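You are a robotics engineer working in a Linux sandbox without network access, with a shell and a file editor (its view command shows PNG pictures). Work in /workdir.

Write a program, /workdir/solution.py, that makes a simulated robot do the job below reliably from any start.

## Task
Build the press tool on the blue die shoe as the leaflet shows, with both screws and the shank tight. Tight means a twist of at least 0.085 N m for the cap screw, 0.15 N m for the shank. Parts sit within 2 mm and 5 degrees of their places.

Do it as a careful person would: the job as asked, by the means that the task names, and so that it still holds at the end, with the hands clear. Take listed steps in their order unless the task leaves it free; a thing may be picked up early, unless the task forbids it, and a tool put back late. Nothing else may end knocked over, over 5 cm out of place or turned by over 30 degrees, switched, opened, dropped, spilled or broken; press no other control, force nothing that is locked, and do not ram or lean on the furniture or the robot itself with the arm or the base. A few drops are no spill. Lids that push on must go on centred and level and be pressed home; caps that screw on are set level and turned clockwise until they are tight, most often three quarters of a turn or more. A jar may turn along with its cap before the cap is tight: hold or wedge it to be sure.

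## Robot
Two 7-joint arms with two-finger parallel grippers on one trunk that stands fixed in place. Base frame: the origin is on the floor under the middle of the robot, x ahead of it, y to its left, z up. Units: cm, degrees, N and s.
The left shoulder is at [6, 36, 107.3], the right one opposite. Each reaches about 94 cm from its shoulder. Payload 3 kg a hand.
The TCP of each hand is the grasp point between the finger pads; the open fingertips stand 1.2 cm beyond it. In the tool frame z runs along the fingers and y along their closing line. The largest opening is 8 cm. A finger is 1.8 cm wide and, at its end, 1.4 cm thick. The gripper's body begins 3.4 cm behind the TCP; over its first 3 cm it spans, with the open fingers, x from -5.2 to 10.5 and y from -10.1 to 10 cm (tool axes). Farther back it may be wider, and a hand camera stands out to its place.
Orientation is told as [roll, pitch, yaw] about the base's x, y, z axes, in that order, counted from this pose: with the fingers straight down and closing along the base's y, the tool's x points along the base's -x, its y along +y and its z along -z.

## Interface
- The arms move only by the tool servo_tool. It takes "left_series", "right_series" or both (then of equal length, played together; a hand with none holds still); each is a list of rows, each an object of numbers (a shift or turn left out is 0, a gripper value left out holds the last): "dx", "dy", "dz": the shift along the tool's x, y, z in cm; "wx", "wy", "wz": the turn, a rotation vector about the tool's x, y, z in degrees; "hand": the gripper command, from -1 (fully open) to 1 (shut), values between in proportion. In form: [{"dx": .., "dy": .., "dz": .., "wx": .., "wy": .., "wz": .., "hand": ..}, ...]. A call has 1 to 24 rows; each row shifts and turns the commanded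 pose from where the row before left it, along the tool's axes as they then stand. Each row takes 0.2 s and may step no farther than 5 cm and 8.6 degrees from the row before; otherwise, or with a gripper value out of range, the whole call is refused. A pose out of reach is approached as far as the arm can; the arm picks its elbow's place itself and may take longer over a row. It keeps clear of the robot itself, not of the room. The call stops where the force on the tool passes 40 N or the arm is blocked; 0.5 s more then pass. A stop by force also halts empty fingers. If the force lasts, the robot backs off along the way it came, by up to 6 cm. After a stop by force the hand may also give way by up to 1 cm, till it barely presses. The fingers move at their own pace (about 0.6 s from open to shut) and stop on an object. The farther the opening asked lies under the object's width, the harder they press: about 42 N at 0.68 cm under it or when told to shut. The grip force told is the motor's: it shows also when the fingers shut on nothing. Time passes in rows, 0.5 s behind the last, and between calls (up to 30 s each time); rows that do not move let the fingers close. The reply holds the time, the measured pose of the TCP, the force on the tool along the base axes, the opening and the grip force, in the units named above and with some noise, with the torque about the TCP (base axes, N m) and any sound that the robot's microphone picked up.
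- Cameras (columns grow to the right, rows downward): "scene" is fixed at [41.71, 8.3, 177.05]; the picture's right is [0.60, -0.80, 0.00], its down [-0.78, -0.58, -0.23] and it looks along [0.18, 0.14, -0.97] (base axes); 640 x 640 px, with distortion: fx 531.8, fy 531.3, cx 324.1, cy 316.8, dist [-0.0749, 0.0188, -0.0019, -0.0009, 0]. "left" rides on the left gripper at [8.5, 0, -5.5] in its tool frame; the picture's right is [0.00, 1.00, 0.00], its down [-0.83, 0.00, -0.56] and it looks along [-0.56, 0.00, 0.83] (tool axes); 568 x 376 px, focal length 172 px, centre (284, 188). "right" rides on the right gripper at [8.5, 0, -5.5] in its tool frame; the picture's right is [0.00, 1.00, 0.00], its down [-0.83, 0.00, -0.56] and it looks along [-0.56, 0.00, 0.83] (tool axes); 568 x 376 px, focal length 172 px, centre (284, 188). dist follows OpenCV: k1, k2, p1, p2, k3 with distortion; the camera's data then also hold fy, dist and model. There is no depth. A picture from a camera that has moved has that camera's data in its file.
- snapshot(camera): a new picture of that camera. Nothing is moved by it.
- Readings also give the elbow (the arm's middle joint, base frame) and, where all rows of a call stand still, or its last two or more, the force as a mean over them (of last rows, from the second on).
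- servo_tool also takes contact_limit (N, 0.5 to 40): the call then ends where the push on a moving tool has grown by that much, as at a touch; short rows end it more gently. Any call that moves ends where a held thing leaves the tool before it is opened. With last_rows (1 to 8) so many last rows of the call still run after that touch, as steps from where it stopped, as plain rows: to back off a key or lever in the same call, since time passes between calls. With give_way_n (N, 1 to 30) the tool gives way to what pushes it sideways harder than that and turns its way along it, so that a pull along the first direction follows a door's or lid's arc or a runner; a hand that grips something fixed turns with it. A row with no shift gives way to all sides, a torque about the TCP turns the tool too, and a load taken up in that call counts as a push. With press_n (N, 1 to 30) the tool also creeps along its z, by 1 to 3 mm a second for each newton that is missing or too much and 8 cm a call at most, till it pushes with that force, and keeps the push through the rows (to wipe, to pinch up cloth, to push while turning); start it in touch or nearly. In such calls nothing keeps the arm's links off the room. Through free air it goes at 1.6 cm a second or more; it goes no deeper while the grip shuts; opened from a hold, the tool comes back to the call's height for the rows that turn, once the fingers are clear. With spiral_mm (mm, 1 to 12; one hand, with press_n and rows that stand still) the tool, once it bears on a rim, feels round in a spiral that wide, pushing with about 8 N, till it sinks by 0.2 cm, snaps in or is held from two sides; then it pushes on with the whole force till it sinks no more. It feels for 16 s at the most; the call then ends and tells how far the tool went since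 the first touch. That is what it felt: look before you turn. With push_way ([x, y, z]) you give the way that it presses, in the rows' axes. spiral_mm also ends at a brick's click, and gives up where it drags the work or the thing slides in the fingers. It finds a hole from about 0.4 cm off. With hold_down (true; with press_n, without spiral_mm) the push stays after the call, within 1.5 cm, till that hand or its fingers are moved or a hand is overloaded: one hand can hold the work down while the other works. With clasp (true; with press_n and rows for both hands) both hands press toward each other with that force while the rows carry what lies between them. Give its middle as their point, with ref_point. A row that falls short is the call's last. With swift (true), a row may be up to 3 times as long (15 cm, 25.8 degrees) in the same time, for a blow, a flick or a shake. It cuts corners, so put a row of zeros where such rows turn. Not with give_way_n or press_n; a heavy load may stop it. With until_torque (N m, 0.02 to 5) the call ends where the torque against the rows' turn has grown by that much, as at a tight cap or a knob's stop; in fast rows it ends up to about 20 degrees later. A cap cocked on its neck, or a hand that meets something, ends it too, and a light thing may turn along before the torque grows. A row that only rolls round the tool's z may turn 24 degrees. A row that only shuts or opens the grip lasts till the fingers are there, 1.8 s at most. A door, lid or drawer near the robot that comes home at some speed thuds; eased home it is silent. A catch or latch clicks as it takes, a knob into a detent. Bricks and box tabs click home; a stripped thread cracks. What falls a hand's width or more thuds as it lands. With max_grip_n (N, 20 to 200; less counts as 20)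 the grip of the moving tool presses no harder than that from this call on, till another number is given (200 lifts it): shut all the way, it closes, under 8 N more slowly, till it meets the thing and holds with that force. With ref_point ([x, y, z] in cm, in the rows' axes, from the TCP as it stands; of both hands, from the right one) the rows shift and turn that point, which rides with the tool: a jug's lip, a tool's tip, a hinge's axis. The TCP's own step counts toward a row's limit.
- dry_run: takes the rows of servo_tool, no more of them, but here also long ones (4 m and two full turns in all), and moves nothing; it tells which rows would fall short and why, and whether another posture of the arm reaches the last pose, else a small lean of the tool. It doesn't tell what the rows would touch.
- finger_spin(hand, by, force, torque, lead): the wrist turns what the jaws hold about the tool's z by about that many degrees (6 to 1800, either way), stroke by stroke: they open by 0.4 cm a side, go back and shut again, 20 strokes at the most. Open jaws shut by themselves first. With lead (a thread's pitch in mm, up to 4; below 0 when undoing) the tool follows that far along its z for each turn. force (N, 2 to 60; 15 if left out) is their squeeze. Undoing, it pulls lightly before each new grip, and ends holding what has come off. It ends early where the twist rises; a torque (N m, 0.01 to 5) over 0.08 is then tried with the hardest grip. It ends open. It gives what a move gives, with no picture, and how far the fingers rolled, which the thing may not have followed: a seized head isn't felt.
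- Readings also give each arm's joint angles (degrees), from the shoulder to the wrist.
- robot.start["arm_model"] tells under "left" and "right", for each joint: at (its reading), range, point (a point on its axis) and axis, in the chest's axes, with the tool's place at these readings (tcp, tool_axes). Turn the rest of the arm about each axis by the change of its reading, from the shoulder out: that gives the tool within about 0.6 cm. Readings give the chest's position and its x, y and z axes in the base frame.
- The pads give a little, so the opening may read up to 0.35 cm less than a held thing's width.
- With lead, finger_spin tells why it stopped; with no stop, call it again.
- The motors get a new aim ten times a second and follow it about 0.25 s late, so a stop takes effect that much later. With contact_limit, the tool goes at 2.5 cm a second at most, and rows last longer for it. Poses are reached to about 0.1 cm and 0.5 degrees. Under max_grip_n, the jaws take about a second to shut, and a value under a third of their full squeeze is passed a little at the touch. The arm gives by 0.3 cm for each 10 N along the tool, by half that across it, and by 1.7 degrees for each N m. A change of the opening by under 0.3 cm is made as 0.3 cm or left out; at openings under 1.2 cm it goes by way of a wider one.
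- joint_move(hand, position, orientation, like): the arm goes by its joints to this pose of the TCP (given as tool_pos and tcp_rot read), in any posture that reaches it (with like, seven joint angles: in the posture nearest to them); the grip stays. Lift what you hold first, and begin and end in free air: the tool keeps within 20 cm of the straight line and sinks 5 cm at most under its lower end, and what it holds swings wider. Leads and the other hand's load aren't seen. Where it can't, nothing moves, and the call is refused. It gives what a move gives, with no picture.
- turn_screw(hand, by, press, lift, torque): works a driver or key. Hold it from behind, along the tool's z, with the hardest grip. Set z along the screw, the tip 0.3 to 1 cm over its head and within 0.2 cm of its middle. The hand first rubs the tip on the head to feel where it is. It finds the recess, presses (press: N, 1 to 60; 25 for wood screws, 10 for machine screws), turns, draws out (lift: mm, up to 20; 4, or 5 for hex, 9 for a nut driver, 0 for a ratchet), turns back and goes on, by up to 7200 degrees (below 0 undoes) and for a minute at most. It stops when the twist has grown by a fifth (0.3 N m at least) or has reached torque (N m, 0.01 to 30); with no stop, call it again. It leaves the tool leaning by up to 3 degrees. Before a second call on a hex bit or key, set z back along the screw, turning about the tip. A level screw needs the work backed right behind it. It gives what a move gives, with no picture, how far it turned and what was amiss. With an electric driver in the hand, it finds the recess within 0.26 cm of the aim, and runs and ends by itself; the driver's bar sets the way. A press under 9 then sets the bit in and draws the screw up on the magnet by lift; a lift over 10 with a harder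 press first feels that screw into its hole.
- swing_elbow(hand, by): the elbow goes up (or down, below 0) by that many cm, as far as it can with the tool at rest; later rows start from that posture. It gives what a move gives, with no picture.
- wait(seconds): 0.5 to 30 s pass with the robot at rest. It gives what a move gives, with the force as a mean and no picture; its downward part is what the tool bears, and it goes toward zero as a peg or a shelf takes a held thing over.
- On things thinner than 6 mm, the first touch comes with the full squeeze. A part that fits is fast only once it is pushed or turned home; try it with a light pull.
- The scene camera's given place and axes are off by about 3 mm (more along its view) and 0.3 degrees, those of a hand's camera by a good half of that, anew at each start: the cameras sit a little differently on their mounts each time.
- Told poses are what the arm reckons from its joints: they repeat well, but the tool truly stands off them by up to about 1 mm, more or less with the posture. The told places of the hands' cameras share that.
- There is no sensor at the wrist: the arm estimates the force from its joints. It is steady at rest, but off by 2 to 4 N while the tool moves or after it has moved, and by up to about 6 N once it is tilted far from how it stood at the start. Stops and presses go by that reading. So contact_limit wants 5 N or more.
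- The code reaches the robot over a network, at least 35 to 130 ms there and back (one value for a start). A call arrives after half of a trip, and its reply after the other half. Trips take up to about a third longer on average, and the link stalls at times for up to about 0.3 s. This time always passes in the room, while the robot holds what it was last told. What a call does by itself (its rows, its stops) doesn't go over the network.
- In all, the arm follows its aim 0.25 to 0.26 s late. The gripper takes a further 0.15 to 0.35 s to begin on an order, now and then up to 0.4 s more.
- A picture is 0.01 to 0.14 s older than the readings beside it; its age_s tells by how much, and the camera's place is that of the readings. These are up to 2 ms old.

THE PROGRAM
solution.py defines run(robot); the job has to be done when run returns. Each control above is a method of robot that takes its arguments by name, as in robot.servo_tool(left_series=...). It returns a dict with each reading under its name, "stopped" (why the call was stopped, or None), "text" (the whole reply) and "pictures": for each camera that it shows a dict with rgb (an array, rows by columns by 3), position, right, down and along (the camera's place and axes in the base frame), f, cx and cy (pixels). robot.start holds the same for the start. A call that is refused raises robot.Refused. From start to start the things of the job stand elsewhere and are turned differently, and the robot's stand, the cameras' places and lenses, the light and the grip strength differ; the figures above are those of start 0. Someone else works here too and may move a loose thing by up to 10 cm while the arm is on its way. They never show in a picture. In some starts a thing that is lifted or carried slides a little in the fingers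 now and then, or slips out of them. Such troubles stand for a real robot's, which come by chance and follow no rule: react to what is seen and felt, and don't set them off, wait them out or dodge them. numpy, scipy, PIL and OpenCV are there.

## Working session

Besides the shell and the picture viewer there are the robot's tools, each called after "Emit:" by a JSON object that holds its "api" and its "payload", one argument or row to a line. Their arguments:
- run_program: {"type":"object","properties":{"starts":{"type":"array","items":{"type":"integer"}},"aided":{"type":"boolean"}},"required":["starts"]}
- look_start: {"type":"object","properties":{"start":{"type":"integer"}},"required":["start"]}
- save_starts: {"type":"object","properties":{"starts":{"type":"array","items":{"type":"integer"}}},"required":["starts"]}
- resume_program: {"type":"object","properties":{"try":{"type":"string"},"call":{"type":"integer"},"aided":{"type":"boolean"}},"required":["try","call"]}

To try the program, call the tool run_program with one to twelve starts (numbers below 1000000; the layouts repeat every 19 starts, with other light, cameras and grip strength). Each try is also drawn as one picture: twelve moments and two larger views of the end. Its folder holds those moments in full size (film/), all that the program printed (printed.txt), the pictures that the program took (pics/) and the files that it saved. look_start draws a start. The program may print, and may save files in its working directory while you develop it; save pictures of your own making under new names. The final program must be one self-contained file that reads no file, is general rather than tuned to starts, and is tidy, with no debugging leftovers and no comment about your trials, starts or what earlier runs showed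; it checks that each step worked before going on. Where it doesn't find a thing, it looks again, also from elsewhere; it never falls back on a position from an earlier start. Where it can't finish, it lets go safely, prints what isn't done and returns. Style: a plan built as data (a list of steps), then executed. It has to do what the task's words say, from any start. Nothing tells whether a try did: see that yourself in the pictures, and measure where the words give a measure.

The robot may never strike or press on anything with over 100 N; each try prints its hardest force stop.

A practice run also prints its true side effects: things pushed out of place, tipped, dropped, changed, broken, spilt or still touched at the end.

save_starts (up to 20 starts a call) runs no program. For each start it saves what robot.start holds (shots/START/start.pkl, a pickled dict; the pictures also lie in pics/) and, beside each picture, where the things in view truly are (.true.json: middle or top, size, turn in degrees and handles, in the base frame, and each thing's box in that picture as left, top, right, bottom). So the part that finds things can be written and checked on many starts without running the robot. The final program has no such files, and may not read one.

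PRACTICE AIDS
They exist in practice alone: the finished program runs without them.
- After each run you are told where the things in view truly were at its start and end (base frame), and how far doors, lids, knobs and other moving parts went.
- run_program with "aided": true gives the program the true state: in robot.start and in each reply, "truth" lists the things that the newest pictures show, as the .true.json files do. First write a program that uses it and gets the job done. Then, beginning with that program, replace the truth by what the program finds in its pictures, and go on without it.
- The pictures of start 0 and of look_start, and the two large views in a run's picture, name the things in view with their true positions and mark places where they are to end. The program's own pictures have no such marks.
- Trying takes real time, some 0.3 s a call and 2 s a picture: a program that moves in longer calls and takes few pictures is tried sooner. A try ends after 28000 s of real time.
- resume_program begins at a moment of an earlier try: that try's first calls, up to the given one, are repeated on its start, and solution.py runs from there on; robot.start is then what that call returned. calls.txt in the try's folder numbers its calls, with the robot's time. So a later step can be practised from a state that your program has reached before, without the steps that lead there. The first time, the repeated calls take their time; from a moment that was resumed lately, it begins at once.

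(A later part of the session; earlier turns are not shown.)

Emit:
{"api": "run_program", "payload": {
  "starts": [65,70,71,72,73,74],
  "aided": true
}}

```text
start 65: the program ran to its end; ended at 2071 s after 1213 calls; force stops 0; side effects: none; picture: runs/040_start65/film.png
truly, at the start (base frame, cm): guide pillar middle [54.7, 20.8, 79.3], turned -109.0 degrees; die bush middle [60.0, 19.6, 75.1], turned -100.0 degrees; die spring middle [51.5, 37.4, 75.5], turned -32.0 degrees; punch middle [53.2, 16.6, 77.3], turned -109.0 degrees; guide pillar middle [50.2, 22.4, 79.3], turned -109.0 degrees; die bush middle [65.0, 32.3, 75.1], turned -153.0 degrees; die spring middle [42.8, 30.3, 75.5], turned -42.0 degrees; punch middle [48.7, 18.2, 77.3], turned -109.0 degrees; stripper plate middle [51.8, -26.4, 75.8], turned -101.0 degrees; punch plate middle [58.9, -27.8, 76.0], turned -101.0 degrees; clamp bridge middle [66.0, -29.3, 76.3], turned -101.0 degrees; cap screw middle [51.9, 12.8, 76.7], turned -109.0 degrees; cap screw middle [47.4, 14.4, 76.7], turned -109.0 degrees; shank middle [48.0, 8.9, 77.6], turned -109.0 degrees; hex driver middle [74.5, -11.7, 80.9], turned -63.0 degrees; driver stand middle [74.6, -11.6, 76.0], turned -63.0 degrees
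truly, at the end (base frame, cm): guide pillar middle [61.0, -4.2, 79.0], turned 146.0 degrees; die spring middle [61.0, 8.2, 80.0], turned -62.0 degrees; guide pillar middle [61.0, 8.2, 79.0], turned -124.0 degrees; die spring middle [61.0, -4.2, 80.0], turned -74.0 degrees; stripper plate middle [61.0, 2.0, 78.1], turned -89.0 degrees; punch plate middle [61.0, 2.0, 82.1], turned -90.0 degrees; clamp bridge middle [61.0, 2.0, 83.6], turned -90.0 degrees; cap screw middle [61.0, 5.7, 83.6], turned -154.0 degrees; cap screw middle [61.0, -1.7, 83.6], turned -158.0 degrees; shank middle [61.0, 2.0, 85.6], turned -138.0 degrees; wooden rest middle [58.9, -27.8, 74.7], turned -101.0 degrees; new wheel middle [60.0, 67.0, 75.6], turned -90.0 degrees; hex driver middle [74.6, -11.3, 80.9], turned -63.0 degrees; wheel guard middle [65.0, 88.0, 85.6], turned -90.0 degrees; worn wheel middle [65.0, 88.0, 83.0], turned -90.0 degrees; driver stand middle [74.6, -11.6, 76.0], turned -63.0 degrees
100 right guide pillar: the right DROP
425 right punch: the left DROP
803 tighten the left cap screw: the right DROP
1079 shank: the right DROP
1210 The press tool is built.
1213 END pi0.0 pi0.0 bu? bu? pl0.0y1 sp0.0 sp0.0 pl0.0y0 pu? pu? br0.0y0 sc0.0 sc0.0 sh0.0

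start 70: the program ran to its end; ended at 2457 s after 1490 calls; force stops 0; side effects: none; picture: runs/040_start70/film.png
truly, at the start (base frame, cm): guide pillar middle [82.2, 31.5, 79.3], turned -89.0 degrees; die bush middle [90.9, 20.9, 75.1], turned -96.0 degrees; die spring middle [82.8, 37.4, 75.5], turned 61.0 degrees; punch middle [82.3, 27.0, 77.3], turned -89.0 degrees; guide pillar middle [77.4, 31.4, 79.3], turned -89.0 degrees; die bush middle [69.3, 2.6, 75.1], turned -149.0 degrees; die spring middle [68.4, -14.7, 75.5], turned 6.0 degrees; punch middle [77.5, 26.9, 77.3], turned -89.0 degrees; stripper plate middle [65.9, -30.7, 75.8], turned -104.0 degrees; punch plate middle [72.9, -32.5, 76.0], turned -104.0 degrees; clamp bridge middle [79.8, -34.3, 76.3], turned -104.0 degrees; cap screw middle [82.3, 23.0, 76.7], turned -89.0 degrees; cap screw middle [77.5, 22.9, 76.7], turned -89.0 degrees; shank middle [80.0, 18.0, 77.6], turned -89.0 degrees; white tool block middle [79.9, 24.0, 75.3], turned -89.0 degrees; wooden rest middle [72.9, -32.5, 74.7], turned -104.0 degrees
truly, at the end (base frame, cm): guide pillar middle [76.0, -9.2, 79.0], turned -79.0 degrees; die spring middle [76.1, 3.2, 80.0], turned 72.0 degrees; guide pillar middle [76.0, 3.2, 79.0], turned -101.0 degrees; die spring middle [76.0, -9.2, 80.0], turned 15.0 degrees; stripper plate middle [76.0, -3.0, 78.1], turned -90.0 degrees; punch plate middle [76.0, -3.1, 82.1], turned -90.0 degrees; clamp bridge middle [76.0, -3.0, 83.6], turned -90.0 degrees; cap screw middle [76.0, -6.8, 83.6], turned 32.0 degrees; cap screw middle [76.0, 0.6, 83.6], turned -136.0 degrees; shank middle [76.0, -3.0, 85.6], turned -84.0 degrees; wooden rest middle [72.9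, -32.5, 74.7], turned -104.0 degrees; new wheel middle [75.0, 62.0, 75.6], turned -90.0 degrees; wheel guard middle [80.0, 83.0, 85.6], turned -90.0 degrees; worn wheel middle [80.0, 83.0, 83.0], turned -90.0 degrees
206 left die bush: the left stopped in row 6 (left hand): the held thing left the tool
251 left die bush: the left stopped in row 12 (left hand): the held thing left the tool
488 punch plate: the right DROP
622 right punch: the left DROP
677 right punch: the punch does not go in
693 right punch: the punch does not go in
739 clamp bridge: the clamp bridge is not in the fingers
791 clamp bridge: the clamp bridge does not go in
877 right cap screw: the left stopped in row 4 (left hand): the held thing left the tool
971 right cap screw: the left DROP
1354 shank: the left stopped in row 6 (left hand): the held thing left the tool
1487 The press tool is built.
1490 END pi0.0 pi0.0 bu? bu? pl0.0y0 sp0.1 sp0.0 pl0.1y0 pu? pu? br0.0y0 sc0.1 sc0.1 sh0.0

start 71: the program ran to its end; ended at 2136 s after 1290 calls; force stops 0; side effects: none; picture: runs/040_start71/film.png
truly, at the start (base frame, cm): guide pillar middle [78.0, 39.6, 79.3], turned -99.0 degrees; die bush middle [68.5, 1.4, 75.1], turned 61.0 degrees; die spring middle [89.8, 23.7, 75.5], turned 80.0 degrees; punch middle [77.3, 35.2, 77.3], turned -99.0 degrees; guide pillar middle [73.3, 40.4, 79.3], turned -99.0 degrees; die bush middle [85.9, 0.0, 75.1], turned -60.0 degrees; die spring middle [66.7, -3.7, 75.5], turned -1.0 degrees; punch middle [72.6, 35.9, 77.3], turned -99.0 degrees; stripper plate middle [66.8, -21.4, 75.8], turned -61.0 degrees; punch plate middle [73.1, -17.9, 76.0], turned -61.0 degrees; clamp bridge middle [79.3, -14.4, 76.3], turned -61.0 degrees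; cap screw middle [76.7, 31.2, 76.7], turned -99.0 degrees; cap screw middle [72.0, 32.0, 76.7], turned -99.0 degrees; shank middle [73.6, 26.7, 77.6], turned -99.0 degrees; wooden rest middle [73.1, -17.9, 74.7], turned -61.0 degrees; white tool block middle [74.5, 32.6, 75.3], turned -99.0 degrees
truly, at the end (base frame, cm): guide pillar middle [76.1, 0.8, 79.0], turned -124.0 degrees; die spring middle [76.0, 13.2, 80.0], turned 156.0 degrees; guide pillar middle [76.0, 13.2, 79.0], turned -124.0 degrees; die spring middle [76.0, 0.8, 80.0], turned -1.0 degrees; stripper plate middle [76.0, 7.0, 78.1], turned -89.0 degrees; punch plate middle [76.0, 7.0, 82.1], turned -90.0 degrees; clamp bridge middle [76.0, 7.0, 83.6], turned -90.0 degrees; cap screw middle [76.0, 10.7, 83.6], turned -171.0 degrees; cap screw middle [76.1, 3.3, 83.6], turned 21.0 degrees; shank middle [76.0, 7.0, 85.6], turned 159.0 degrees; wooden rest middle [73.1, -17.9, 74.7], turned -61.0 degrees; new wheel middle [75.0, 72.0, 75.6], turned -90.0 degrees; hex driver middle [90.8, -20.1, 80.9], turned -67.0 degrees; white tool block middle [74.5, 32.6, 75.3], turned -99.0 degrees
99 fetch each far die spring: the left DROP
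471 left punch: the left DROP
588 left cap screw: the left DROP
722 right cap screw: the left DROP
1101 shank: the left DROP
1194 shank: the left it fell short
1287 The press tool is built.
1290 END pi0.0 pi0.1 bu? bu? pl0.0y1 sp0.0/180 sp0.0 pl0.0y0 pu? pu? br0.0y0 sc0.0 sc0.1 sh0.0

start 72: the program ran to its end; ended at 2635 s after 2118 calls; force stops 0; side effects: none; picture: runs/040_start72/film.png
truly, at the start (base frame, cm): guide pillar middle [51.0, 23.5, 79.3], turned -89.0 degrees; die bush middle [77.0, -2.9, 75.1], turned 8.0 degrees; die spring middle [76.1, 13.7, 75.5], turned -78.0 degrees; punch middle [51.1, 19.0, 77.3], turned -89.0 degrees; guide pillar middle [46.2, 23.4, 79.3], turned -89.0 degrees; die bush middle [73.1, 3.8, 75.1], turned 91.0 degrees; die spring middle [61.0, 3.8, 75.5], turned 106.0 degrees; punch middle [46.3, 18.9, 77.3], turned -89.0 degrees; stripper plate middle [47.6, -30.2, 75.8], turned -82.0 degrees; punch plate middle [54.7, -29.2, 76.0], turned -82.0 degrees; clamp bridge middle [61.8, -28.2, 76.3], turned -82.0 degrees; cap screw middle [51.2, 15.0, 76.7], turned -89.0 degrees; cap screw middle [46.4, 14.9, 76.7], turned -89.0 degrees; shank middle [48.9, 10.0, 77.6], turned -89.0 degrees; white tool block middle [48.8, 16.0, 75.3], turned -89.0 degrees; wooden rest middle [54.7, -29.2, 74.7], turned -82.0 degrees
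truly, at the end (base frame, cm): guide pillar middle [56.0, -1.8, 79.0], turned -124.0 degrees; die spring middle [56.0, -14.2, 80.0], turned -117.0 degrees; punch middle [56.0, -9.5, 80.7], turned -109.0 degrees; guide pillar middle [56.0, -14.2, 79.0], turned -124.0 degrees; die spring middle [56.0, -1.8, 80.0], turned 107.0 degrees; punch middle [56.0, -6.5, 80.7], turned -109.0 degrees; stripper plate middle [56.0, -8.0, 78.1], turned -89.0 degrees; punch plate middle [56.0, -8.0, 82.1], turned -90.0 degrees; clamp bridge middle [56.0, -8.0, 83.6], turned -90.0 degrees; cap screw middle [56.0, -4.3, 83.6], turned -137.0 degrees; cap screw middle [56.0, -11.7, 83.6], turned -139.0 degrees; shank middle [56.0, -8.0, 85.6], turned -108.0 degrees; hex driver middle [58.0, -42.3, 80.9], turned -126.0 degrees; driver stand middle [58.1, -42.3, 76.0], turned -82.0 degrees; new wheel middle [55.0, 57.0, 75.6], turned -90.0 degrees; wheel guard middle [60.0, 78.0, 85.6], turned -90.0 degrees
266 left die spring: the right DROP
471 right punch: the left DROP
738 tighten the left cap screw: the right DROP
1051 tighten the left cap screw: the hex driver does not go in
1366 tighten the left cap screw: the hex driver does not go in
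1680 tighten the left cap screw: the hex driver does not go in
1988 shank: the right DROP
2115 The press tool is built.
2118 END pi0.0 pi0.0 bu? bu? pl0.0y1 sp0.0 sp0.0 pl0.0y0 pu0.0 pu0.0 br0.0y0 sc0.0 sc0.0 sh0.0

start 73: the program ran to its end; ended at 1871 s after 1129 calls; force stops 0; side effects: none; picture: runs/040_start73/film.png
truly, at the start (base frame, cm): guide pillar middle [66.2, 32.6, 79.3], turned -93.0 degrees; die bush middle [80.7, 8.7, 75.1], turned -176.0 degrees; die spring middle [82.4, 13.4, 75.5], turned 145.0 degrees; punch middle [66.0, 28.1, 77.3], turned -93.0 degrees; guide pillar middle [61.4, 32.8, 79.3], turned -93.0 degrees; die bush middle [57.0, 10.6, 75.1], turned -156.0 degrees; die spring middle [74.3, 30.4, 75.5], turned 111.0 degrees; punch middle [61.2, 28.3, 77.3], turned -93.0 degrees; stripper plate middle [61.6, -21.8, 75.8], turned -78.0 degrees; punch plate middle [68.7, -20.2, 76.0], turned -78.0 degrees; clamp bridge middle [75.7, -18.7, 76.3], turned -78.0 degrees; cap screw middle [65.8, 24.1, 76.7], turned -93.0 degrees; cap screw middle [61.0, 24.3, 76.7], turned -93.0 degrees; shank middle [63.2, 19.2, 77.6], turned -93.0 degrees; wooden rest middle [68.7, -20.2, 74.7], turned -78.0 degrees; hex driver middle [87.6, -28.4, 80.9], turned -82.0 degrees
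truly, at the end (base frame, cm): guide pillar middle [71.0, -4.2, 79.0], turned -124.0 degrees; die spring middle [71.0, -4.2, 80.0], turned 83.0 degrees; guide pillar middle [71.0, 8.2, 79.0], turned -101.0 degrees; die spring middle [71.0, 8.2, 80.0], turned 69.0 degrees; stripper plate middle [71.0, 2.0, 78.1], turned -89.0 degrees; punch plate middle [71.0, 2.0, 82.1], turned -90.0 degrees; clamp bridge middle [71.0, 2.0, 83.6], turned -90.0 degrees; cap screw middle [71.0, 5.7, 83.6], turned -153.0 degrees; cap screw middle [71.0, -1.7, 83.6], turned -165.0 degrees; shank middle [71.0, 2.0, 85.6], turned -177.0 degrees; new wheel middle [70.0, 67.0, 75.6], turned -90.0 degrees; wooden rest middle [68.7, -20.2, 74.7], turned -78.0 degrees; hex driver middle [87.7, -28.2, 80.9], turned -81.0 degrees; driver stand middle [87.8, -28.3, 76.0], turned -82.0 degrees; wheel guard middle [75.0, 88.0, 85.6], turned -90.0 degrees; white tool block middle [63.4, 25.2, 75.3], turned -93.0 degrees
186 right die bush: the die bush does not go in
310 right die spring: the left DROP
514 clamp bridge: the right DROP
755 tighten the left cap screw: the right DROP
992 shank: the left DROP
1126 The press tool is built.
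1129 END pi0.0 pi0.0 bu? bu? pl0.0y1 sp0.0 sp0.0 pl0.0y0 pu? pu? br0.0y0 sc0.0 sc0.0 sh0.0

start 74: the program ran to its end; ended at 1851 s after 1047 calls; force stops 0; side effects: none; picture: runs/040_start74/film.png
truly, at the start (base frame, cm): guide pillar middle [60.4, 40.9, 79.3], turned -100.0 degrees; die bush middle [64.4, 11.9, 75.1], turned -177.0 degrees; die spring middle [63.8, 3.1, 75.5], turned -15.0 degrees; punch middle [59.6, 36.5, 77.3], turned -100.0 degrees; guide pillar middle [55.7, 41.7, 79.3], turned -100.0 degrees; die bush middle [68.6, 6.6, 75.1], turned 154.0 degrees; die spring middle [43.2, 19.2, 75.5], turned -35.0 degrees; punch middle [54.9, 37.3, 77.3], turned -100.0 degrees; stripper plate middle [46.1, -13.7, 75.8], turned -102.0 degrees; punch plate middle [53.1, -15.2, 76.0], turned -102.0 degrees; clamp bridge middle [60.2, -16.6, 76.3], turned -102.0 degrees; cap screw middle [58.9, 32.5, 76.7], turned -100.0 degrees; cap screw middle [54.2, 33.4, 76.7], turned -100.0 degrees; shank middle [55.7, 28.0, 77.6], turned -100.0 degrees; wooden rest middle [53.1, -15.2, 74.7], turned -102.0 degrees; white tool block middle [56.7, 33.9, 75.3], turned -100.0 degrees
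truly, at the end (base frame, cm): guide pillar middle [56.0, 13.2, 79.0], turned -124.0 degrees; die spring middle [56.0, 0.8, 80.0], turned -31.0 degrees; guide pillar middle [56.0, 0.8, 79.0], turned -146.0 degrees; die spring middle [56.0, 13.2, 80.0], turned -111.0 degrees; stripper plate middle [56.0, 7.0, 78.1], turned -89.0 degrees; punch plate middle [56.0, 7.0, 82.1], turned -90.0 degrees; clamp bridge middle [56.0, 7.0, 83.6], turned 90.0 degrees; cap screw middle [56.0, 10.7, 83.6], turned -159.0 degrees; cap screw middle [56.0, 3.3, 83.6], turned -165.0 degrees; shank middle [56.0, 7.0, 85.6], turned -127.0 degrees; hex driver middle [73.7, -21.3, 80.9], turned -81.0 degrees; new wheel middle [55.0, 72.0, 75.6], turned -90.0 degrees; driver stand middle [73.8, -21.3, 76.0], turned -81.0 degrees; wooden rest middle [53.1, -15.2, 74.7], turned -102.0 degrees; white tool block middle [56.7, 33.9, 75.3], turned -100.0 degrees; wheel guard middle [60.0, 93.0, 85.6], turned -90.0 degrees
257 left die spring: the die spring is no longer where it was
335 right die spring: the left DROP
371 punch plate: the right DROP
534 clamp bridge: the right DROP
1044 The press tool is built.
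1047 END pi0.0 pi0.0 bu? bu? pl0.0y1 sp0.0 sp0.0 pl0.0y0 pu0.0 pu0.0 br0.0y0 sc0.0 sc0.0 sh0.0
```

```bash
cd /workdir && cp -r src bak/src_040 && cat dev/lg.sh; dev/lg.sh 040_start72 738 1052 | cut -c1-170 | awk 'NR<=100 || NR>300' | tail -75
```

```text
#!/bin/bash
# lg.sh run from to [grep pattern] : log lines by my call number
awk -v a=$2 -v b=$3 '$1>=a&&$1<=b' /workdir/runs/$1/log.txt | grep -E "${4:-.}" | sed -E 's/ tilt \[-?0\. +-?0\.\]//; s/, /,/g; s/ +/ /g; s/ ey -?[0-9]+( J[-0-9\/]+)?//; s/ t[0-9]+ / /; s/stopped in row ([0-9]+) \([a-z ]+\)/r\1/' | cut -c1-${W:-230}
778 twist<wind r [55.95,-4.54,98.24] [-0.1,0.2,63.7] F [0.5,0.0,-1.2] Tz 0.1 w 2.75 32.9 
779 twist<wind r [55.93,-4.56,98.27] [-0.1,0.3,58.1] F [0.2,-1.3,-2.2] Tz 0.07 w 2.75 33.3 
780 twist<wind r [55.92,-4.55,98.27] [-0.1,0.3,52.2] F [0.4,0.3,-1.5] Tz 0.12 w 2.75 32.4 
781 twist<wind r [55.93,-4.55,98.27] [-0.1,0.3,46.1] F [0.8,-0.5,-1.9] Tz 0.0 w 2.75 33.3 
782 twist<wind r [55.88,-4.52,98.27] [-0.1,0.3,40.1] F [1.1,-0.3,-1.4] Tz 0.09 w 2.75 32.8 
783 twist<wind r [55.88,-4.51,98.25] [-0.1,0.3,34.2] F [1.6,0.0,-0.8] Tz 0.15 w 2.75 32.2 
784 twist<wind r [55.88,-4.51,98.25] [-0.2,0.3,28.1] F [0.3,-0.1,-0.9] Tz 0.16 w 2.75 33.0 
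785 twist<wind r [55.89,-4.53,98.25] [-0.1,0.3,21.9] F [1.4,0.6,-0.3] Tz 0.2 w 2.75 33.1 
786 twist<wind r [55.89,-4.52,98.25] [-0.2,0.3,16.2] F [1.4,0.2,-1.4] Tz 0.26 w 2.75 32.8 
787 twist<wind r [55.88,-4.5,98.25] [-0.3,0.3,10.1] F [0.7,0.7,-1.3] Tz 0.07 w 2.75 33.1 
788 twist<wind r [55.9,-4.52,98.25] [-0.2,0.3,4.1] F [2.0,-0.1,-1.4] Tz 0.02 w 2.75 32.9 
789 back_off<tighten r [55.92,-4.47,100.35] [-0.3,0.5,3.8] F [0.5,-0.6,-2.8] Tz 0.14 w 2.75 32.5 
790 move<travel r [56.01,-4.5,100.22] [0.1,-0.4,-2.9] F [2.0,0.1,-2.4] Tz 0.18 w 2.75 32.9 
793 look_around<bring r [56.05,-4.5,100.33] [0.2,0.3,176.9] F [1.0,-0.5,-2.1] Tz 0.08 w 2.75 33.3 
795 held hex driver [0. 0. 0.] [0. 0. 0.] TRUE err [0.01 0.08 0.45] y56.0 t2
795 fit check_load<bring hex driver [792,795] [56.27 -4.66 87.65] yaw 176.7 tilt [-1.2 0.5] moved [ 0.26 -0.12 -0. ] sup 0.83 TRUE err [ 0.14 -0. 0.45] y56.0 t2
795 fit sight<sight_built clamp bridge [792,795] [56.03 -8.19 82.83] yaw -88.6 moved [ 0.04 -0. 0.13] sup 0.99 TRUE err [-0.07 0.01 0.13] y-89.0 t0
795 fit sight<aim cap screw [792,795] [55.94 -4.45 82. ] yaw -88.6 moved [0. 0.04 0. ] sup 0.76 TRUE err [-0.06 0.05 -0.05] y45.0 t0
796 move<travel r [55.97,-4.51,99.36] [0.1,0.3,179.3] F [1.4,-0.1,-1.3] Tz -0.06 w 2.75 33.0 
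797 move<bring r [55.95,-4.46,98.77] [0.1,0.3,179.3] F [1.5,0.3,-0.6] Tz 0.13 w 2.75 33.0 MISS [-0.03 -0.03]
798 move<bring r [56.03,-4.46,98.41] [0.2,0.3,179.3] F [1.2,-1.1,-1.0] Tz 0.21 w 2.75 32.8 MISS [ 0.05 -0.05]
799 move<bring r [56.02,-4.45,98.25] [0.2,0.3,179.3] F [1.3,-0.8,1.5] Tz 0.22 w 2.75 32.9 MISS [ 0.04 -0.04]
800 twist<idle_torque r [56.02,-4.44,98.25] [0.1,0.3,-174.5] F [0.3,-0.2,2.6] Tz 0.14 w 2.75 33.1 
801 twist<idle_torque r [56.03,-4.43,98.25] [0.1,0.3,-168.4] F [0.6,0.2,2.3] Tz 0.21 w 2.75 33.4 
802 twist<idle_torque r [56.03,-4.42,98.25] [0.2,0.3,-174.6] F [0.8,0.1,2.3] Tz 0.01 w 2.75 32.7 
803 twist<idle_torque r [55.95,-4.41,98.24] [0.1,0.4,179.6] F [1.2,0.6,3.2] Tz 0.04 w 2.75 33.1 
804 twist<idle_torque r [55.96,-4.42,98.24] [0.1,0.3,-174.6] F [0.2,1.0,1.9] Tz -0.05 w 2.75 33.1 
805 twist<idle_torque r [55.99,-4.41,98.25] [0.1,0.4,-168.6] F [-0.3,0.3,1.9] Tz 0.05 w 2.75 32.6 
806 twist<idle_torque r [56.02,-4.43,98.26] [0.0,0.3,-174.3] F [0.0,0.9,1.9] Tz -0.09 w 2.75 33.0 
807 twist<idle_torque r [56.03,-4.43,98.26] [0.1,0.3,179.7] F [1.2,-0.1,2.1] Tz 0.08 w 2.75 33.4 
808 feel<tighten r contact=15 [56.02,-4.39,98.08] [-0.1,0.7,179.8] F [0.7,-0.3,0.4] Tz 0.01 w 2.67 33.1 !! r7: touch
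809 twist<wind r [55.97,-4.42,98.09] [0.1,0.4,173.6] F [1.4,-0.2,0.2] Tz 0.05 w 2.67 33.6 
810 twist<wind r [55.99,-4.42,98.09] [0.1,0.4,167.7] F [1.7,1.2,-0.5] Tz 0.21 w 2.67 32.9 
811 twist<wind r [55.98,-4.41,98.09] [0.1,0.5,161.8] F [0.8,0.8,-0.9] Tz 0.06 w 2.67 33.2 
812 twist<wind r [56.0,-4.45,98.09] [0.1,0.5,155.8] F [0.4,1.7,-0.4] Tz 0.07 w 2.67 33.5 
813 twist<wind r [56.02,-4.47,98.09] [0.1,0.5,149.7] F [1.1,1.1,-0.6] Tz 0.13 w 2.67 32.2 
814 twist<wind r [56.02,-4.47,98.09] [0.1,0.5,143.8] F [0.2,1.8,-0.8] Tz 0.1 w 2.67 32.7 
815 twist<wind r [56.03,-4.48,98.09] [0.1,0.6,137.7] F [0.3,0.1,-1.2] Tz 0.08 w 2.67 33.2 
816 twist<wind r [56.04,-4.48,98.09] [0.1,0.6,131.7] F [0.4,0.1,-1.6] Tz 0.02 w 2.67 33.2 
817 twist<wind r [56.04,-4.47,98.09] [0.1,0.6,125.9] F [0.1,-0.1,-1.1] Tz 0.06 w 2.67 33.7 
818 twist<wind r [56.0,-4.5,98.09] [0.1,0.6,119.8] F [0.1,0.0,-0.9] Tz 0.17 w 2.67 33.0 
819 twist<wind r [56.0,-4.54,98.08] [0.1,0.5,113.8] F [-0.7,0.3,-0.8] Tz -0.03 w 2.67 33.1 
820 twist<wind r [56.02,-4.57,98.08] [0.1,0.6,107.7] F [-0.8,-0.2,-0.6] Tz 0.28 w 2.67 33.2 
821 twist<wind r [56.02,-4.57,98.08] [0.2,0.6,101.8] F [0.0,-0.2,-0.5] Tz 0.14 w 2.67 33.3 
822 twist<wind r [55.99,-4.6,98.09] [0.2,0.6,95.9] F [0.5,0.5,-1.0] Tz 0.08 w 2.67 32.7 
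823 twist<wind r [55.99,-4.62,98.09] [0.2,0.6,89.9] F [-0.9,0.5,-1.0] Tz 0.14 w 2.67 33.2 
824 twist<wind r [55.98,-4.61,98.09] [0.1,0.7,83.9] F [-0.2,0.4,-2.2] Tz 0.06 w 2.67 32.9 
825 twist<wind r [55.98,-4.62,98.09] [0.1,0.7,78.0] F [0.6,0.7,-1.8] Tz 0.11 w 2.67 33.1 
826 twist<wind r [55.97,-4.65,98.07] [0.1,0.7,71.8] F [0.7,1.1,-1.0] Tz 0.13 w 2.67 32.9 
827 twist<wind r [55.96,-4.64,98.07] [0.1,0.8,65.8] F [0.9,1.1,-1.0] Tz 0.09 w 2.67 33.3 
828 twist<wind r [55.96,-4.65,98.07] [0.1,0.8,59.8] F [0.7,1.4,-1.0] Tz 0.14 w 2.67 33.9 
829 twist<wind r [55.98,-4.67,98.07] [0.1,0.8,53.7] F [0.8,1.7,-1.4] Tz 0.33 w 2.67 32.6 
830 twist<wind r [55.9,-4.68,98.08] [0.1,1.0,47.6] F [1.0,1.8,-1.3] Tz 0.13 w 2.67 32.5 
831 twist<wind r [55.9,-4.68,98.08] [0.1,1.1,41.6] F [-0.1,1.7,-0.6] Tz 0.05 w 2.67 33.4 
832 twist<wind r [55.91,-4.7,98.08] [0.1,1.1,35.8] F [1.0,0.0,-0.3] Tz 0.05 w 2.67 32.8 
833 twist<wind r [55.89,-4.65,98.08] [0.1,1.1,29.8] F [-0.4,0.3,-0.3] Tz 0.05 w 2.67 33.0 
834 twist<wind r [55.87,-4.64,98.08] [0.1,1.1,23.8] F [0.7,-0.1,-1.1] Tz 0.17 w 2.67 33.1 
835 twist<wind r [55.87,-4.64,98.08] [0.1,1.1,17.7] F [0.5,0.0,-1.0] Tz 0.22 w 2.67 33.0 
836 twist<wind r [55.89,-4.67,98.08] [0.1,1.1,11.7] F [-0.2,0.5,-0.7] Tz 0.09 w 2.67 32.7 
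1037 twist<wind r [55.9,-4.48,98.01] [-0.1,0.6,1.4] F [-0.1,0.3,-2.4] Tz -0.02 w 2.67 32.7 
1038 back_off<tighten r [55.91,-4.43,100.03] [-0.1,0.7,1.4] F [-0.4,-0.9,-2.3] Tz 0.21 w 2.67 33.0 
1039 move<travel r [55.83,-4.48,102.33] [-0.1,0.7,1.4] F [0.4,0.3,-1.4] Tz 0.18 w 2.67 32.9 
1040 move<travel r [57.94,-42.31,93.18] [-0.2,-0.1,-41.8] F [0.5,-1.7,-0.4] Tz 0.04 w 2.67 32.4 
1043 look_around<bring r [57.94,-42.34,93.17] [0.0,0.2,137.6] F [0.9,0.2,-0.6] Tz 0.2 w 2.67 32.3 
1045 held hex driver [0. 0. 0.] [0. 0. 0.] TRUE err [ 0.38 -0.02 0.19] y25.0 t3
1045 fit check_load<bring hex driver [1042,1045] [ 57.54 -42.14 80.5 ] yaw 137.4 tilt [ 1.5 -1. ] moved [-0.33 0.19 0.01] sup 0.52 TRUE err [0.2 0.05 0.19] y25.0 t3
1045 fit sight<sight_loose driver stand [1042,1045] [ 58.06 -42.31 74.08] yaw 8.1 moved [ 0.01 -0.01 0.08] sup 0.95 TRUE err [-0.04 -0.01 0.08] y-82.0 t0
1046 move<travel r [57.95,-42.32,92.24] [0.0,0.1,31.2] F [1.7,-0.4,-1.5] Tz 0.22 w 2.67 32.9 
1047 move<bring r [57.97,-42.38,91.7] [0.0,0.1,30.7] F [2.0,0.2,-1.5] Tz 0.13 w 2.67 33.4 MISS [-0.01 -0.03]
1048 move<bring r [57.96,-42.37,91.37] [0.0,0.1,30.7] F [2.2,0.9,-0.6] Tz 0.18 w 2.67 32.8 MISS [-0.02 -0.02]
1049 move<bring r [58.0,-42.38,91.12] [0.0,0.1,30.7] F [1.5,1.2,-0.9] Tz 0.15 w 2.67 33.1 MISS [ 0.02 -0.03]
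1050 feel<lower r contact=6 [58.0,-42.4,90.81] [0.0,0.2,31.0] F [1.8,1.0,-0.5] Tz 0.08 w 2.67 32.7 !! r6: touch INMISS [-0. -0.06]
1051 back_off<lower r [58.02,-42.38,92.84] [0.0,0.3,31.0] F [0.3,0.5,-3.6] Tz 0.27 w 2.67 33.1 
1051 PRINT tighten the left cap screw: the hex driver does not go in
1052 fingers<recover r [58.01,-42.38,92.82] [0.0,0.3,31.0] F [0.3,0.6,-3.6] Tz 0.27 w 2.67 33.2 
```

```bash
cd /workdir && cat src/e_arm.py
```

```text
# -------------------------------------------------------------------------------------------------------------- moving

# The hand without its fingers, as (lowest corner, highest corner) in the tool frame.
HAND_BOXES = [((-2.0, -10.2, -6), (2.0, 10.2, -3.4)), ((-3.2, -10.4, -10.5), (3.2, 10.4, -6)),
              ((-5.25, -1.7, -8.5), (-2.9, 1.7, -4.4)), ((7.0, -1.3, -8), (10.6, 1.3, -4.7)),
              ((2, -0.6, -10), (7, 0.6, -7))]
WIDEST = 8.0
NOTCH = 6      # the turn between two readings of the torque
INWARD = 25    # the first joint's reading less the third's, with the upper arm pointing at the work


def hand_clearance(tool, opening, points, forearm):
    """How near the fingers, and the rest of the hand and arm, come to the points and the bench."""
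    def gap(boxes, near):
        low, high = np.array(boxes).transpose(1, 0, 2)[:, :, None]
        local = tool.into(near)
        return np.linalg.norm(np.maximum(np.maximum(low - local, local - high), 0), axis=2).min(initial=9.0)

    def lowest(boxes):
        return tool.pos[2] + (np.array(boxes) * tool.axes[2]).min(1).sum(1).min()

    fingers = finger_boxes(opening)
    balls = [(tool.out([0, 0, -12]), 5.0), (tool.out([0, 0, -17]), 6.0), *zip(forearm, (7.0, 6.0))]
    return gap(fingers, points[points[:, 2] > lowest(fingers) - 0.05]) * (lowest(fingers) > TABLE), min(
        gap(HAND_BOXES, points), lowest(HAND_BOXES) - TABLE,
        *[np.linalg.norm(points - middle, axis=1).min(initial=middle[2] - TABLE) - radius for middle, radius in balls])


class Hand:
    """One arm with its gripper and camera."""

    def __init__(self, robot, side):
        self.robot, self.side = robot, side
        self.sign = 1 if side == "left" else -1
        self.reply = robot.start
        model = robot.start["arm_model"][side]
        joints = np.array(model["point"], float)
        self.shoulder = joints[1] + robot.start["chest position"]
        self.arm_length = np.linalg.norm(joints[3] - joints[1]) + np.linalg.norm(joints[4] - joints[3])
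        to_tool, last_axis = np.array(model["tcp"]) - joints[5], np.array(model["axis"][6])
        self.wrist_back = abs(to_tool @ last_axis)
        self.wrist_aside = np.linalg.norm(np.cross(to_tool, last_axis))
        self.aim = self.pose
        self.camera_in_tool = self.pose.inverse() @ View(robot.start["pictures"][side]).told
        self.mount = np.zeros(6)

    def read(self, name):
        return np.array(self.reply[f"{self.side}_{name}"], float)

    @property
    def pose(self):
        turned = Rotation.from_euler("xyz", self.read("tcp_rot"), degrees=True).as_matrix()
        return Pose(self.read("tool_pos"), turned @ FINGERS_DOWN)

    @property
    def opening(self):
        return float(self.read("grip_width"))

    def wrist(self, tool):
        """Where the wrist is when it lies as near to the shoulder as it can."""
        toward = unit(tool.into(self.shoulder) * [1, 1, 0])
        return tool.out(self.wrist_aside * toward - self.wrist_back * UP)

    def forearm(self, tool):
        """Where the forearm ends: at the wrist, and in the bracket on its inner side."""
        wrist = self.wrist(tool)
        return wrist, wrist - 7 * self.sign * unit(np.cross(UP, wrist - self.shoulder))

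    def spare_reach(self, tool):
        return self.arm_length - np.linalg.norm(self.wrist(tool) - self.shoulder)

    def within_reach(self, tool, spare=0.8):
        """The pose, drawn level toward the shoulder as far as the arm needs it."""
        for _ in range(3):
            tool = tool.shifted(max(spare - self.spare_reach(tool), 0) * unit((self.shoulder - tool.pos) * [1, 1, 0]))
        return tool

    def easy_yaw(self, point):
        """The yaw at which the last joint is in the middle of its range."""
        return bearing(point - self.shoulder) - 55 * self.sign

    def yaw_of(self, tool):
        easy = self.easy_yaw(tool.pos)
        return easy + wrap(bearing(tool.axes[:, 1]) - 90 - easy)

    def wound(self, tool):
        """How far the last joint is from the middle of its range."""
        return self.yaw_of(tool) - self.easy_yaw(tool.pos)

    @property
    def skewed(self):
        """Whether the shoulder has wandered so far that the elbow may swing out."""
        angles = self.read("joint angles")
        return abs(angles[0] - angles[2] - INWARD) > 20

    def unskew(self):
        """Brings the shoulder back, with the tool at rest in free air."""
        like, facing = self.read("joint angles"), -self.sign * bearing(self.pose.pos - self.shoulder)
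        like[1] *= np.cos(np.radians(like[2]))
        like[[0, 2, 4]] = (facing + INWARD) / 2, (facing - INWARD) / 2, 0
        self.reply = self.robot.joint_move(hand=self.side, position=self.read("tool_pos").tolist(),
                                           orientation=self.read("tcp_rot").tolist(), like=like.tolist())
        self.aim = self.pose
        self.check_arrival()

    def way(self, start, end, step, swing=8.0):
        """Poses along a straight line, turning the way that the last joint allows."""
        yaws = self.yaw_of(start), self.yaw_of(end)
        first, last = turn([0, 0, -yaws[0]]) @ start.axes, turn([0, 0, -yaws[1]]) @ end.axes
        tip = turn_of(first.T @ last)
        count = int(np.ceil(max(np.linalg.norm(end.pos - start.pos) / step,
                                (abs(yaws[1] - yaws[0]) + np.linalg.norm(tip)) / swing, 1)))
        return [Pose(start.pos + t * (end.pos - start.pos),
                     turn([0, 0, yaws[0] + t * (yaws[1] - yaws[0])]) @ first @ turn(t * tip))
                for t in np.arange(1, count + 1) / count]

    def series(self, poses, opening=None):
        """The rows that lead from the aim through the poses."""
        changes = [a.inverse() @ b for a, b in zip([self.aim] + poses, poses)]
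        grip = {} if opening is None else {"hand": float(np.clip(1 - 2 * opening / WIDEST, -1, 1))}
        return {f"{self.side}_series": [
            dict(zip(("dx", "dy", "dz", "wx", "wy", "wz"), np.round([*change.pos, *turn_of(change.axes)], 5).tolist()),
                 **grip) for change in changes]}

    def follow(self, poses, opening=None, **options):
        """Plays the poses as rows; gives the reason of a stop, if any."""
        for begin in range(0, len(poses), 24):
            self.reply = self.robot.servo_tool(**self.series(poses[begin:begin + 24], opening), **options)
            self.aim = self.pose if self.reply["stopped"] else poses[begin:begin + 24][-1]
            if self.reply["stopped"]:
                return self.reply["stopped"]
        return None

    def glide(self, poses, opening=None):
        """Follows poses that lie in free air; an arm that is blocked on the way goes back along them."""
        path, corners = [self.aim] + poses, 10 * np.eye(3)
        if "blocked" in (self.follow(poses + poses[-1:], opening) or ""):
            here = np.argmin([np.linalg.norm(pose.out(corners) - self.aim.out(corners)) for pose in path])
            self.follow(self.way(self.aim, path[here], 2) + path[here::-1])
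            raise Trouble(f"the {self.side} arm was blocked")
        self.check_arrival()

    def check_arrival(self):
        stopped = self.reply["stopped"]
        if stopped or np.linalg.norm(self.pose.pos - self.aim.pos) > 1.2:
            self.aim = self.pose
            raise Trouble(f"the {self.side} arm did not get there: {(stopped or 'it fell short').split(';')[0]}")

    def reaches(self, goals):
        """Whether the arm would get to the last goal by way of the others, coming to each from above."""
        poses = [self.aim]
        for goal in goals:
            poses += [self.within_reach(pose, 2) for pose in self.way(poses[-1], goal.shifted(10 * UP), 99, 55)]
            poses.append(goal)
        verdict = self.robot.dry_run(**self.series(poses[1:]))["text"]
        return not re.search(rf"short: row [\d, ]*\b{len(poses) - 1}\b", verdict)

    def move(self, *goals, step=4.0, opening=None, point=(0, 0, 0)):
        """Goes through free air, and learns by how much the arm misses its aim at that tool point."""
        poses = [self.aim]
        for goal in goals:
            poses += poses[1:][-1:] + [self.within_reach(pose, 0.2) for pose in self.way(poses[-1], goal, step)]
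        poses[-1:] = self.way(poses[-2], poses[-1], 1.5, 4.0)
        self.glide(poses[1:], opening)
        axes = self.aim.axes @ turn(0.25 * turn_of(self.aim.axes.T @ self.pose.axes))
        self.aim = Pose(0.6 * self.aim.out(point) + 0.4 * self.pose.out(point) - axes @ point, axes)

    def settle(self, goal):
        """Creeps level till the readings agree with the goal."""
        for _ in range(6):
            miss, twist = (goal.pos - self.pose.pos) * [1, 1, 0], turn_of(goal.axes @ self.pose.axes.T) * UP
            if np.linalg.norm(miss) < 0.03 and abs(twist[2]) < 0.35:
                break
            self.follow([Pose(self.aim.pos + 0.8 * miss, turn(0.8 * twist) @ self.aim.axes)])

    def back_off(self, by, step=0.7):
        """Draws back from where it has pressed or turned, and takes its aim from where it comes to rest."""
        self.follow(self.way(self.aim, self.aim.shifted(by), step))
        self.aim = self.pose

    def feel(self, *goals, limit=7.0, step=0.3):
        """Goes slowly by the goals till the push has grown by limit; tells whether it touched."""
        legs = zip((self.aim,) + goals, goals)
        return bool(self.follow([pose for leg in legs for pose in self.way(*leg, step)], contact_limit=limit))

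    def roll(self, start, angle, rate=22.0):
        """Poses from start that only turn about the tool's z."""
        count = int(np.ceil(abs(angle) / rate))
        return [start @ upright(0, 0, 0, angle * k / count) for k in range(count + 1)]

    def twist(self, pivot, angle):
        """Turns clockwise about the vertical through pivot; gives the torque that resists."""
        self.follow([upright(*pivot, -angle) @ upright(*pivot).inverse() @ self.aim])
        return self.read("ft_torque")[2]

    def idle_torque(self, pivot):
        """What the torque reads while nothing resists."""
        return np.mean([self.twist(pivot, way * NOTCH) for way in (-1, -1, 1, 1) * 2])

    def wind(self, pivot, notches, torque, count):
        """Turns notch by notch till the mean of count readings is over the torque; tells whether it came to that."""
        readings = []
        for _ in range(notches):
            readings.append(self.twist(pivot, NOTCH))
            if len(readings) >= count and np.mean(readings[-count:]) > torque:
                return True
        return False

    def fingers(self, opening):
        """Opens or shuts the fingers, from a little higher up where they rub."""
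        for _ in range(3):
            if not self.follow([self.aim] * 2, opening):
                return
            self.back_off(0.2 * UP)

    def look(self):
        self.reply = self.robot.wait(seconds=0.5)
        return View(self.robot.snapshot(camera=self.side)["pictures"][self.side], self)

    def calibrate(self, views, shoe):
        """Finds how the camera sits on the hand from the shoe and the fingers; gives the shoe's pose."""
        def shoe_at(x, number):
            return Pose(shoe.pos + x[6:9] + x[10:].reshape(-1, 3)[number], turn([0, 0, x[9]]) @ shoe.axes)

        def misses(x):
            parts = [0.6 * x / slack]
            for number, points, on_shoe, pixels, across, weight in found:
                view = views[number]
                view.remount(x[:6])
                seen = view.project((shoe_at(x, number) if on_shoe else view.tool).out(points))
                parts.append(((seen - pixels) * across).sum(1) * weight)
            return np.concatenate(parts)

        shoe = Pose(np.r_[shoe.pos[:2], TABLE], shoe.axes)
        shoes = [refine([view], SHOE, shoe, (1, 1, 0.3, 0, 0, 3), search([view], SHOE, shoe, 1.3, range(-3, 4)))[0]
                 for view in views]
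        slack = np.array([0.18, 0.18, 0.22] + [0.15] * 3 + [1, 1, 0.06, 2] + [0.03] * 3 * len(views))
        x = np.r_[self.mount, np.zeros(len(slack) - 6)]
        for finger_reach in (0, 0, 3, 2, 1.5):
            found = []
            for number, (view, pose) in enumerate(zip(views, shoes)):
                view.remount(x[:6])
                points, tangents = seen_outline(view, SHOE, pose)
                found.append((number, pose.into(points), True, *view.edges(points, tangents, 2)))
                if finger_reach:
                    points, tangents = finger_outline(view.opening)
                    found.append((number, points, False, *view.edges(
                        view.tool.out(points), tangents @ view.tool.axes.T, finger_reach, masked=False)))
            x = least_squares(misses, x, loss="soft_l1", f_scale=0.3, max_nfev=10).x
            shoes = [shoe_at(x, number) for number in range(len(views))]
        if np.mean(np.abs(misses(x)) < 0.7) < 0.8:
            raise Trouble(f"the pictures of the {self.side} camera do not agree")
        self.mount = x[:6]
        return Pose(np.r_[shoes[0].pos[:2], TABLE], shoes[0].axes)
```

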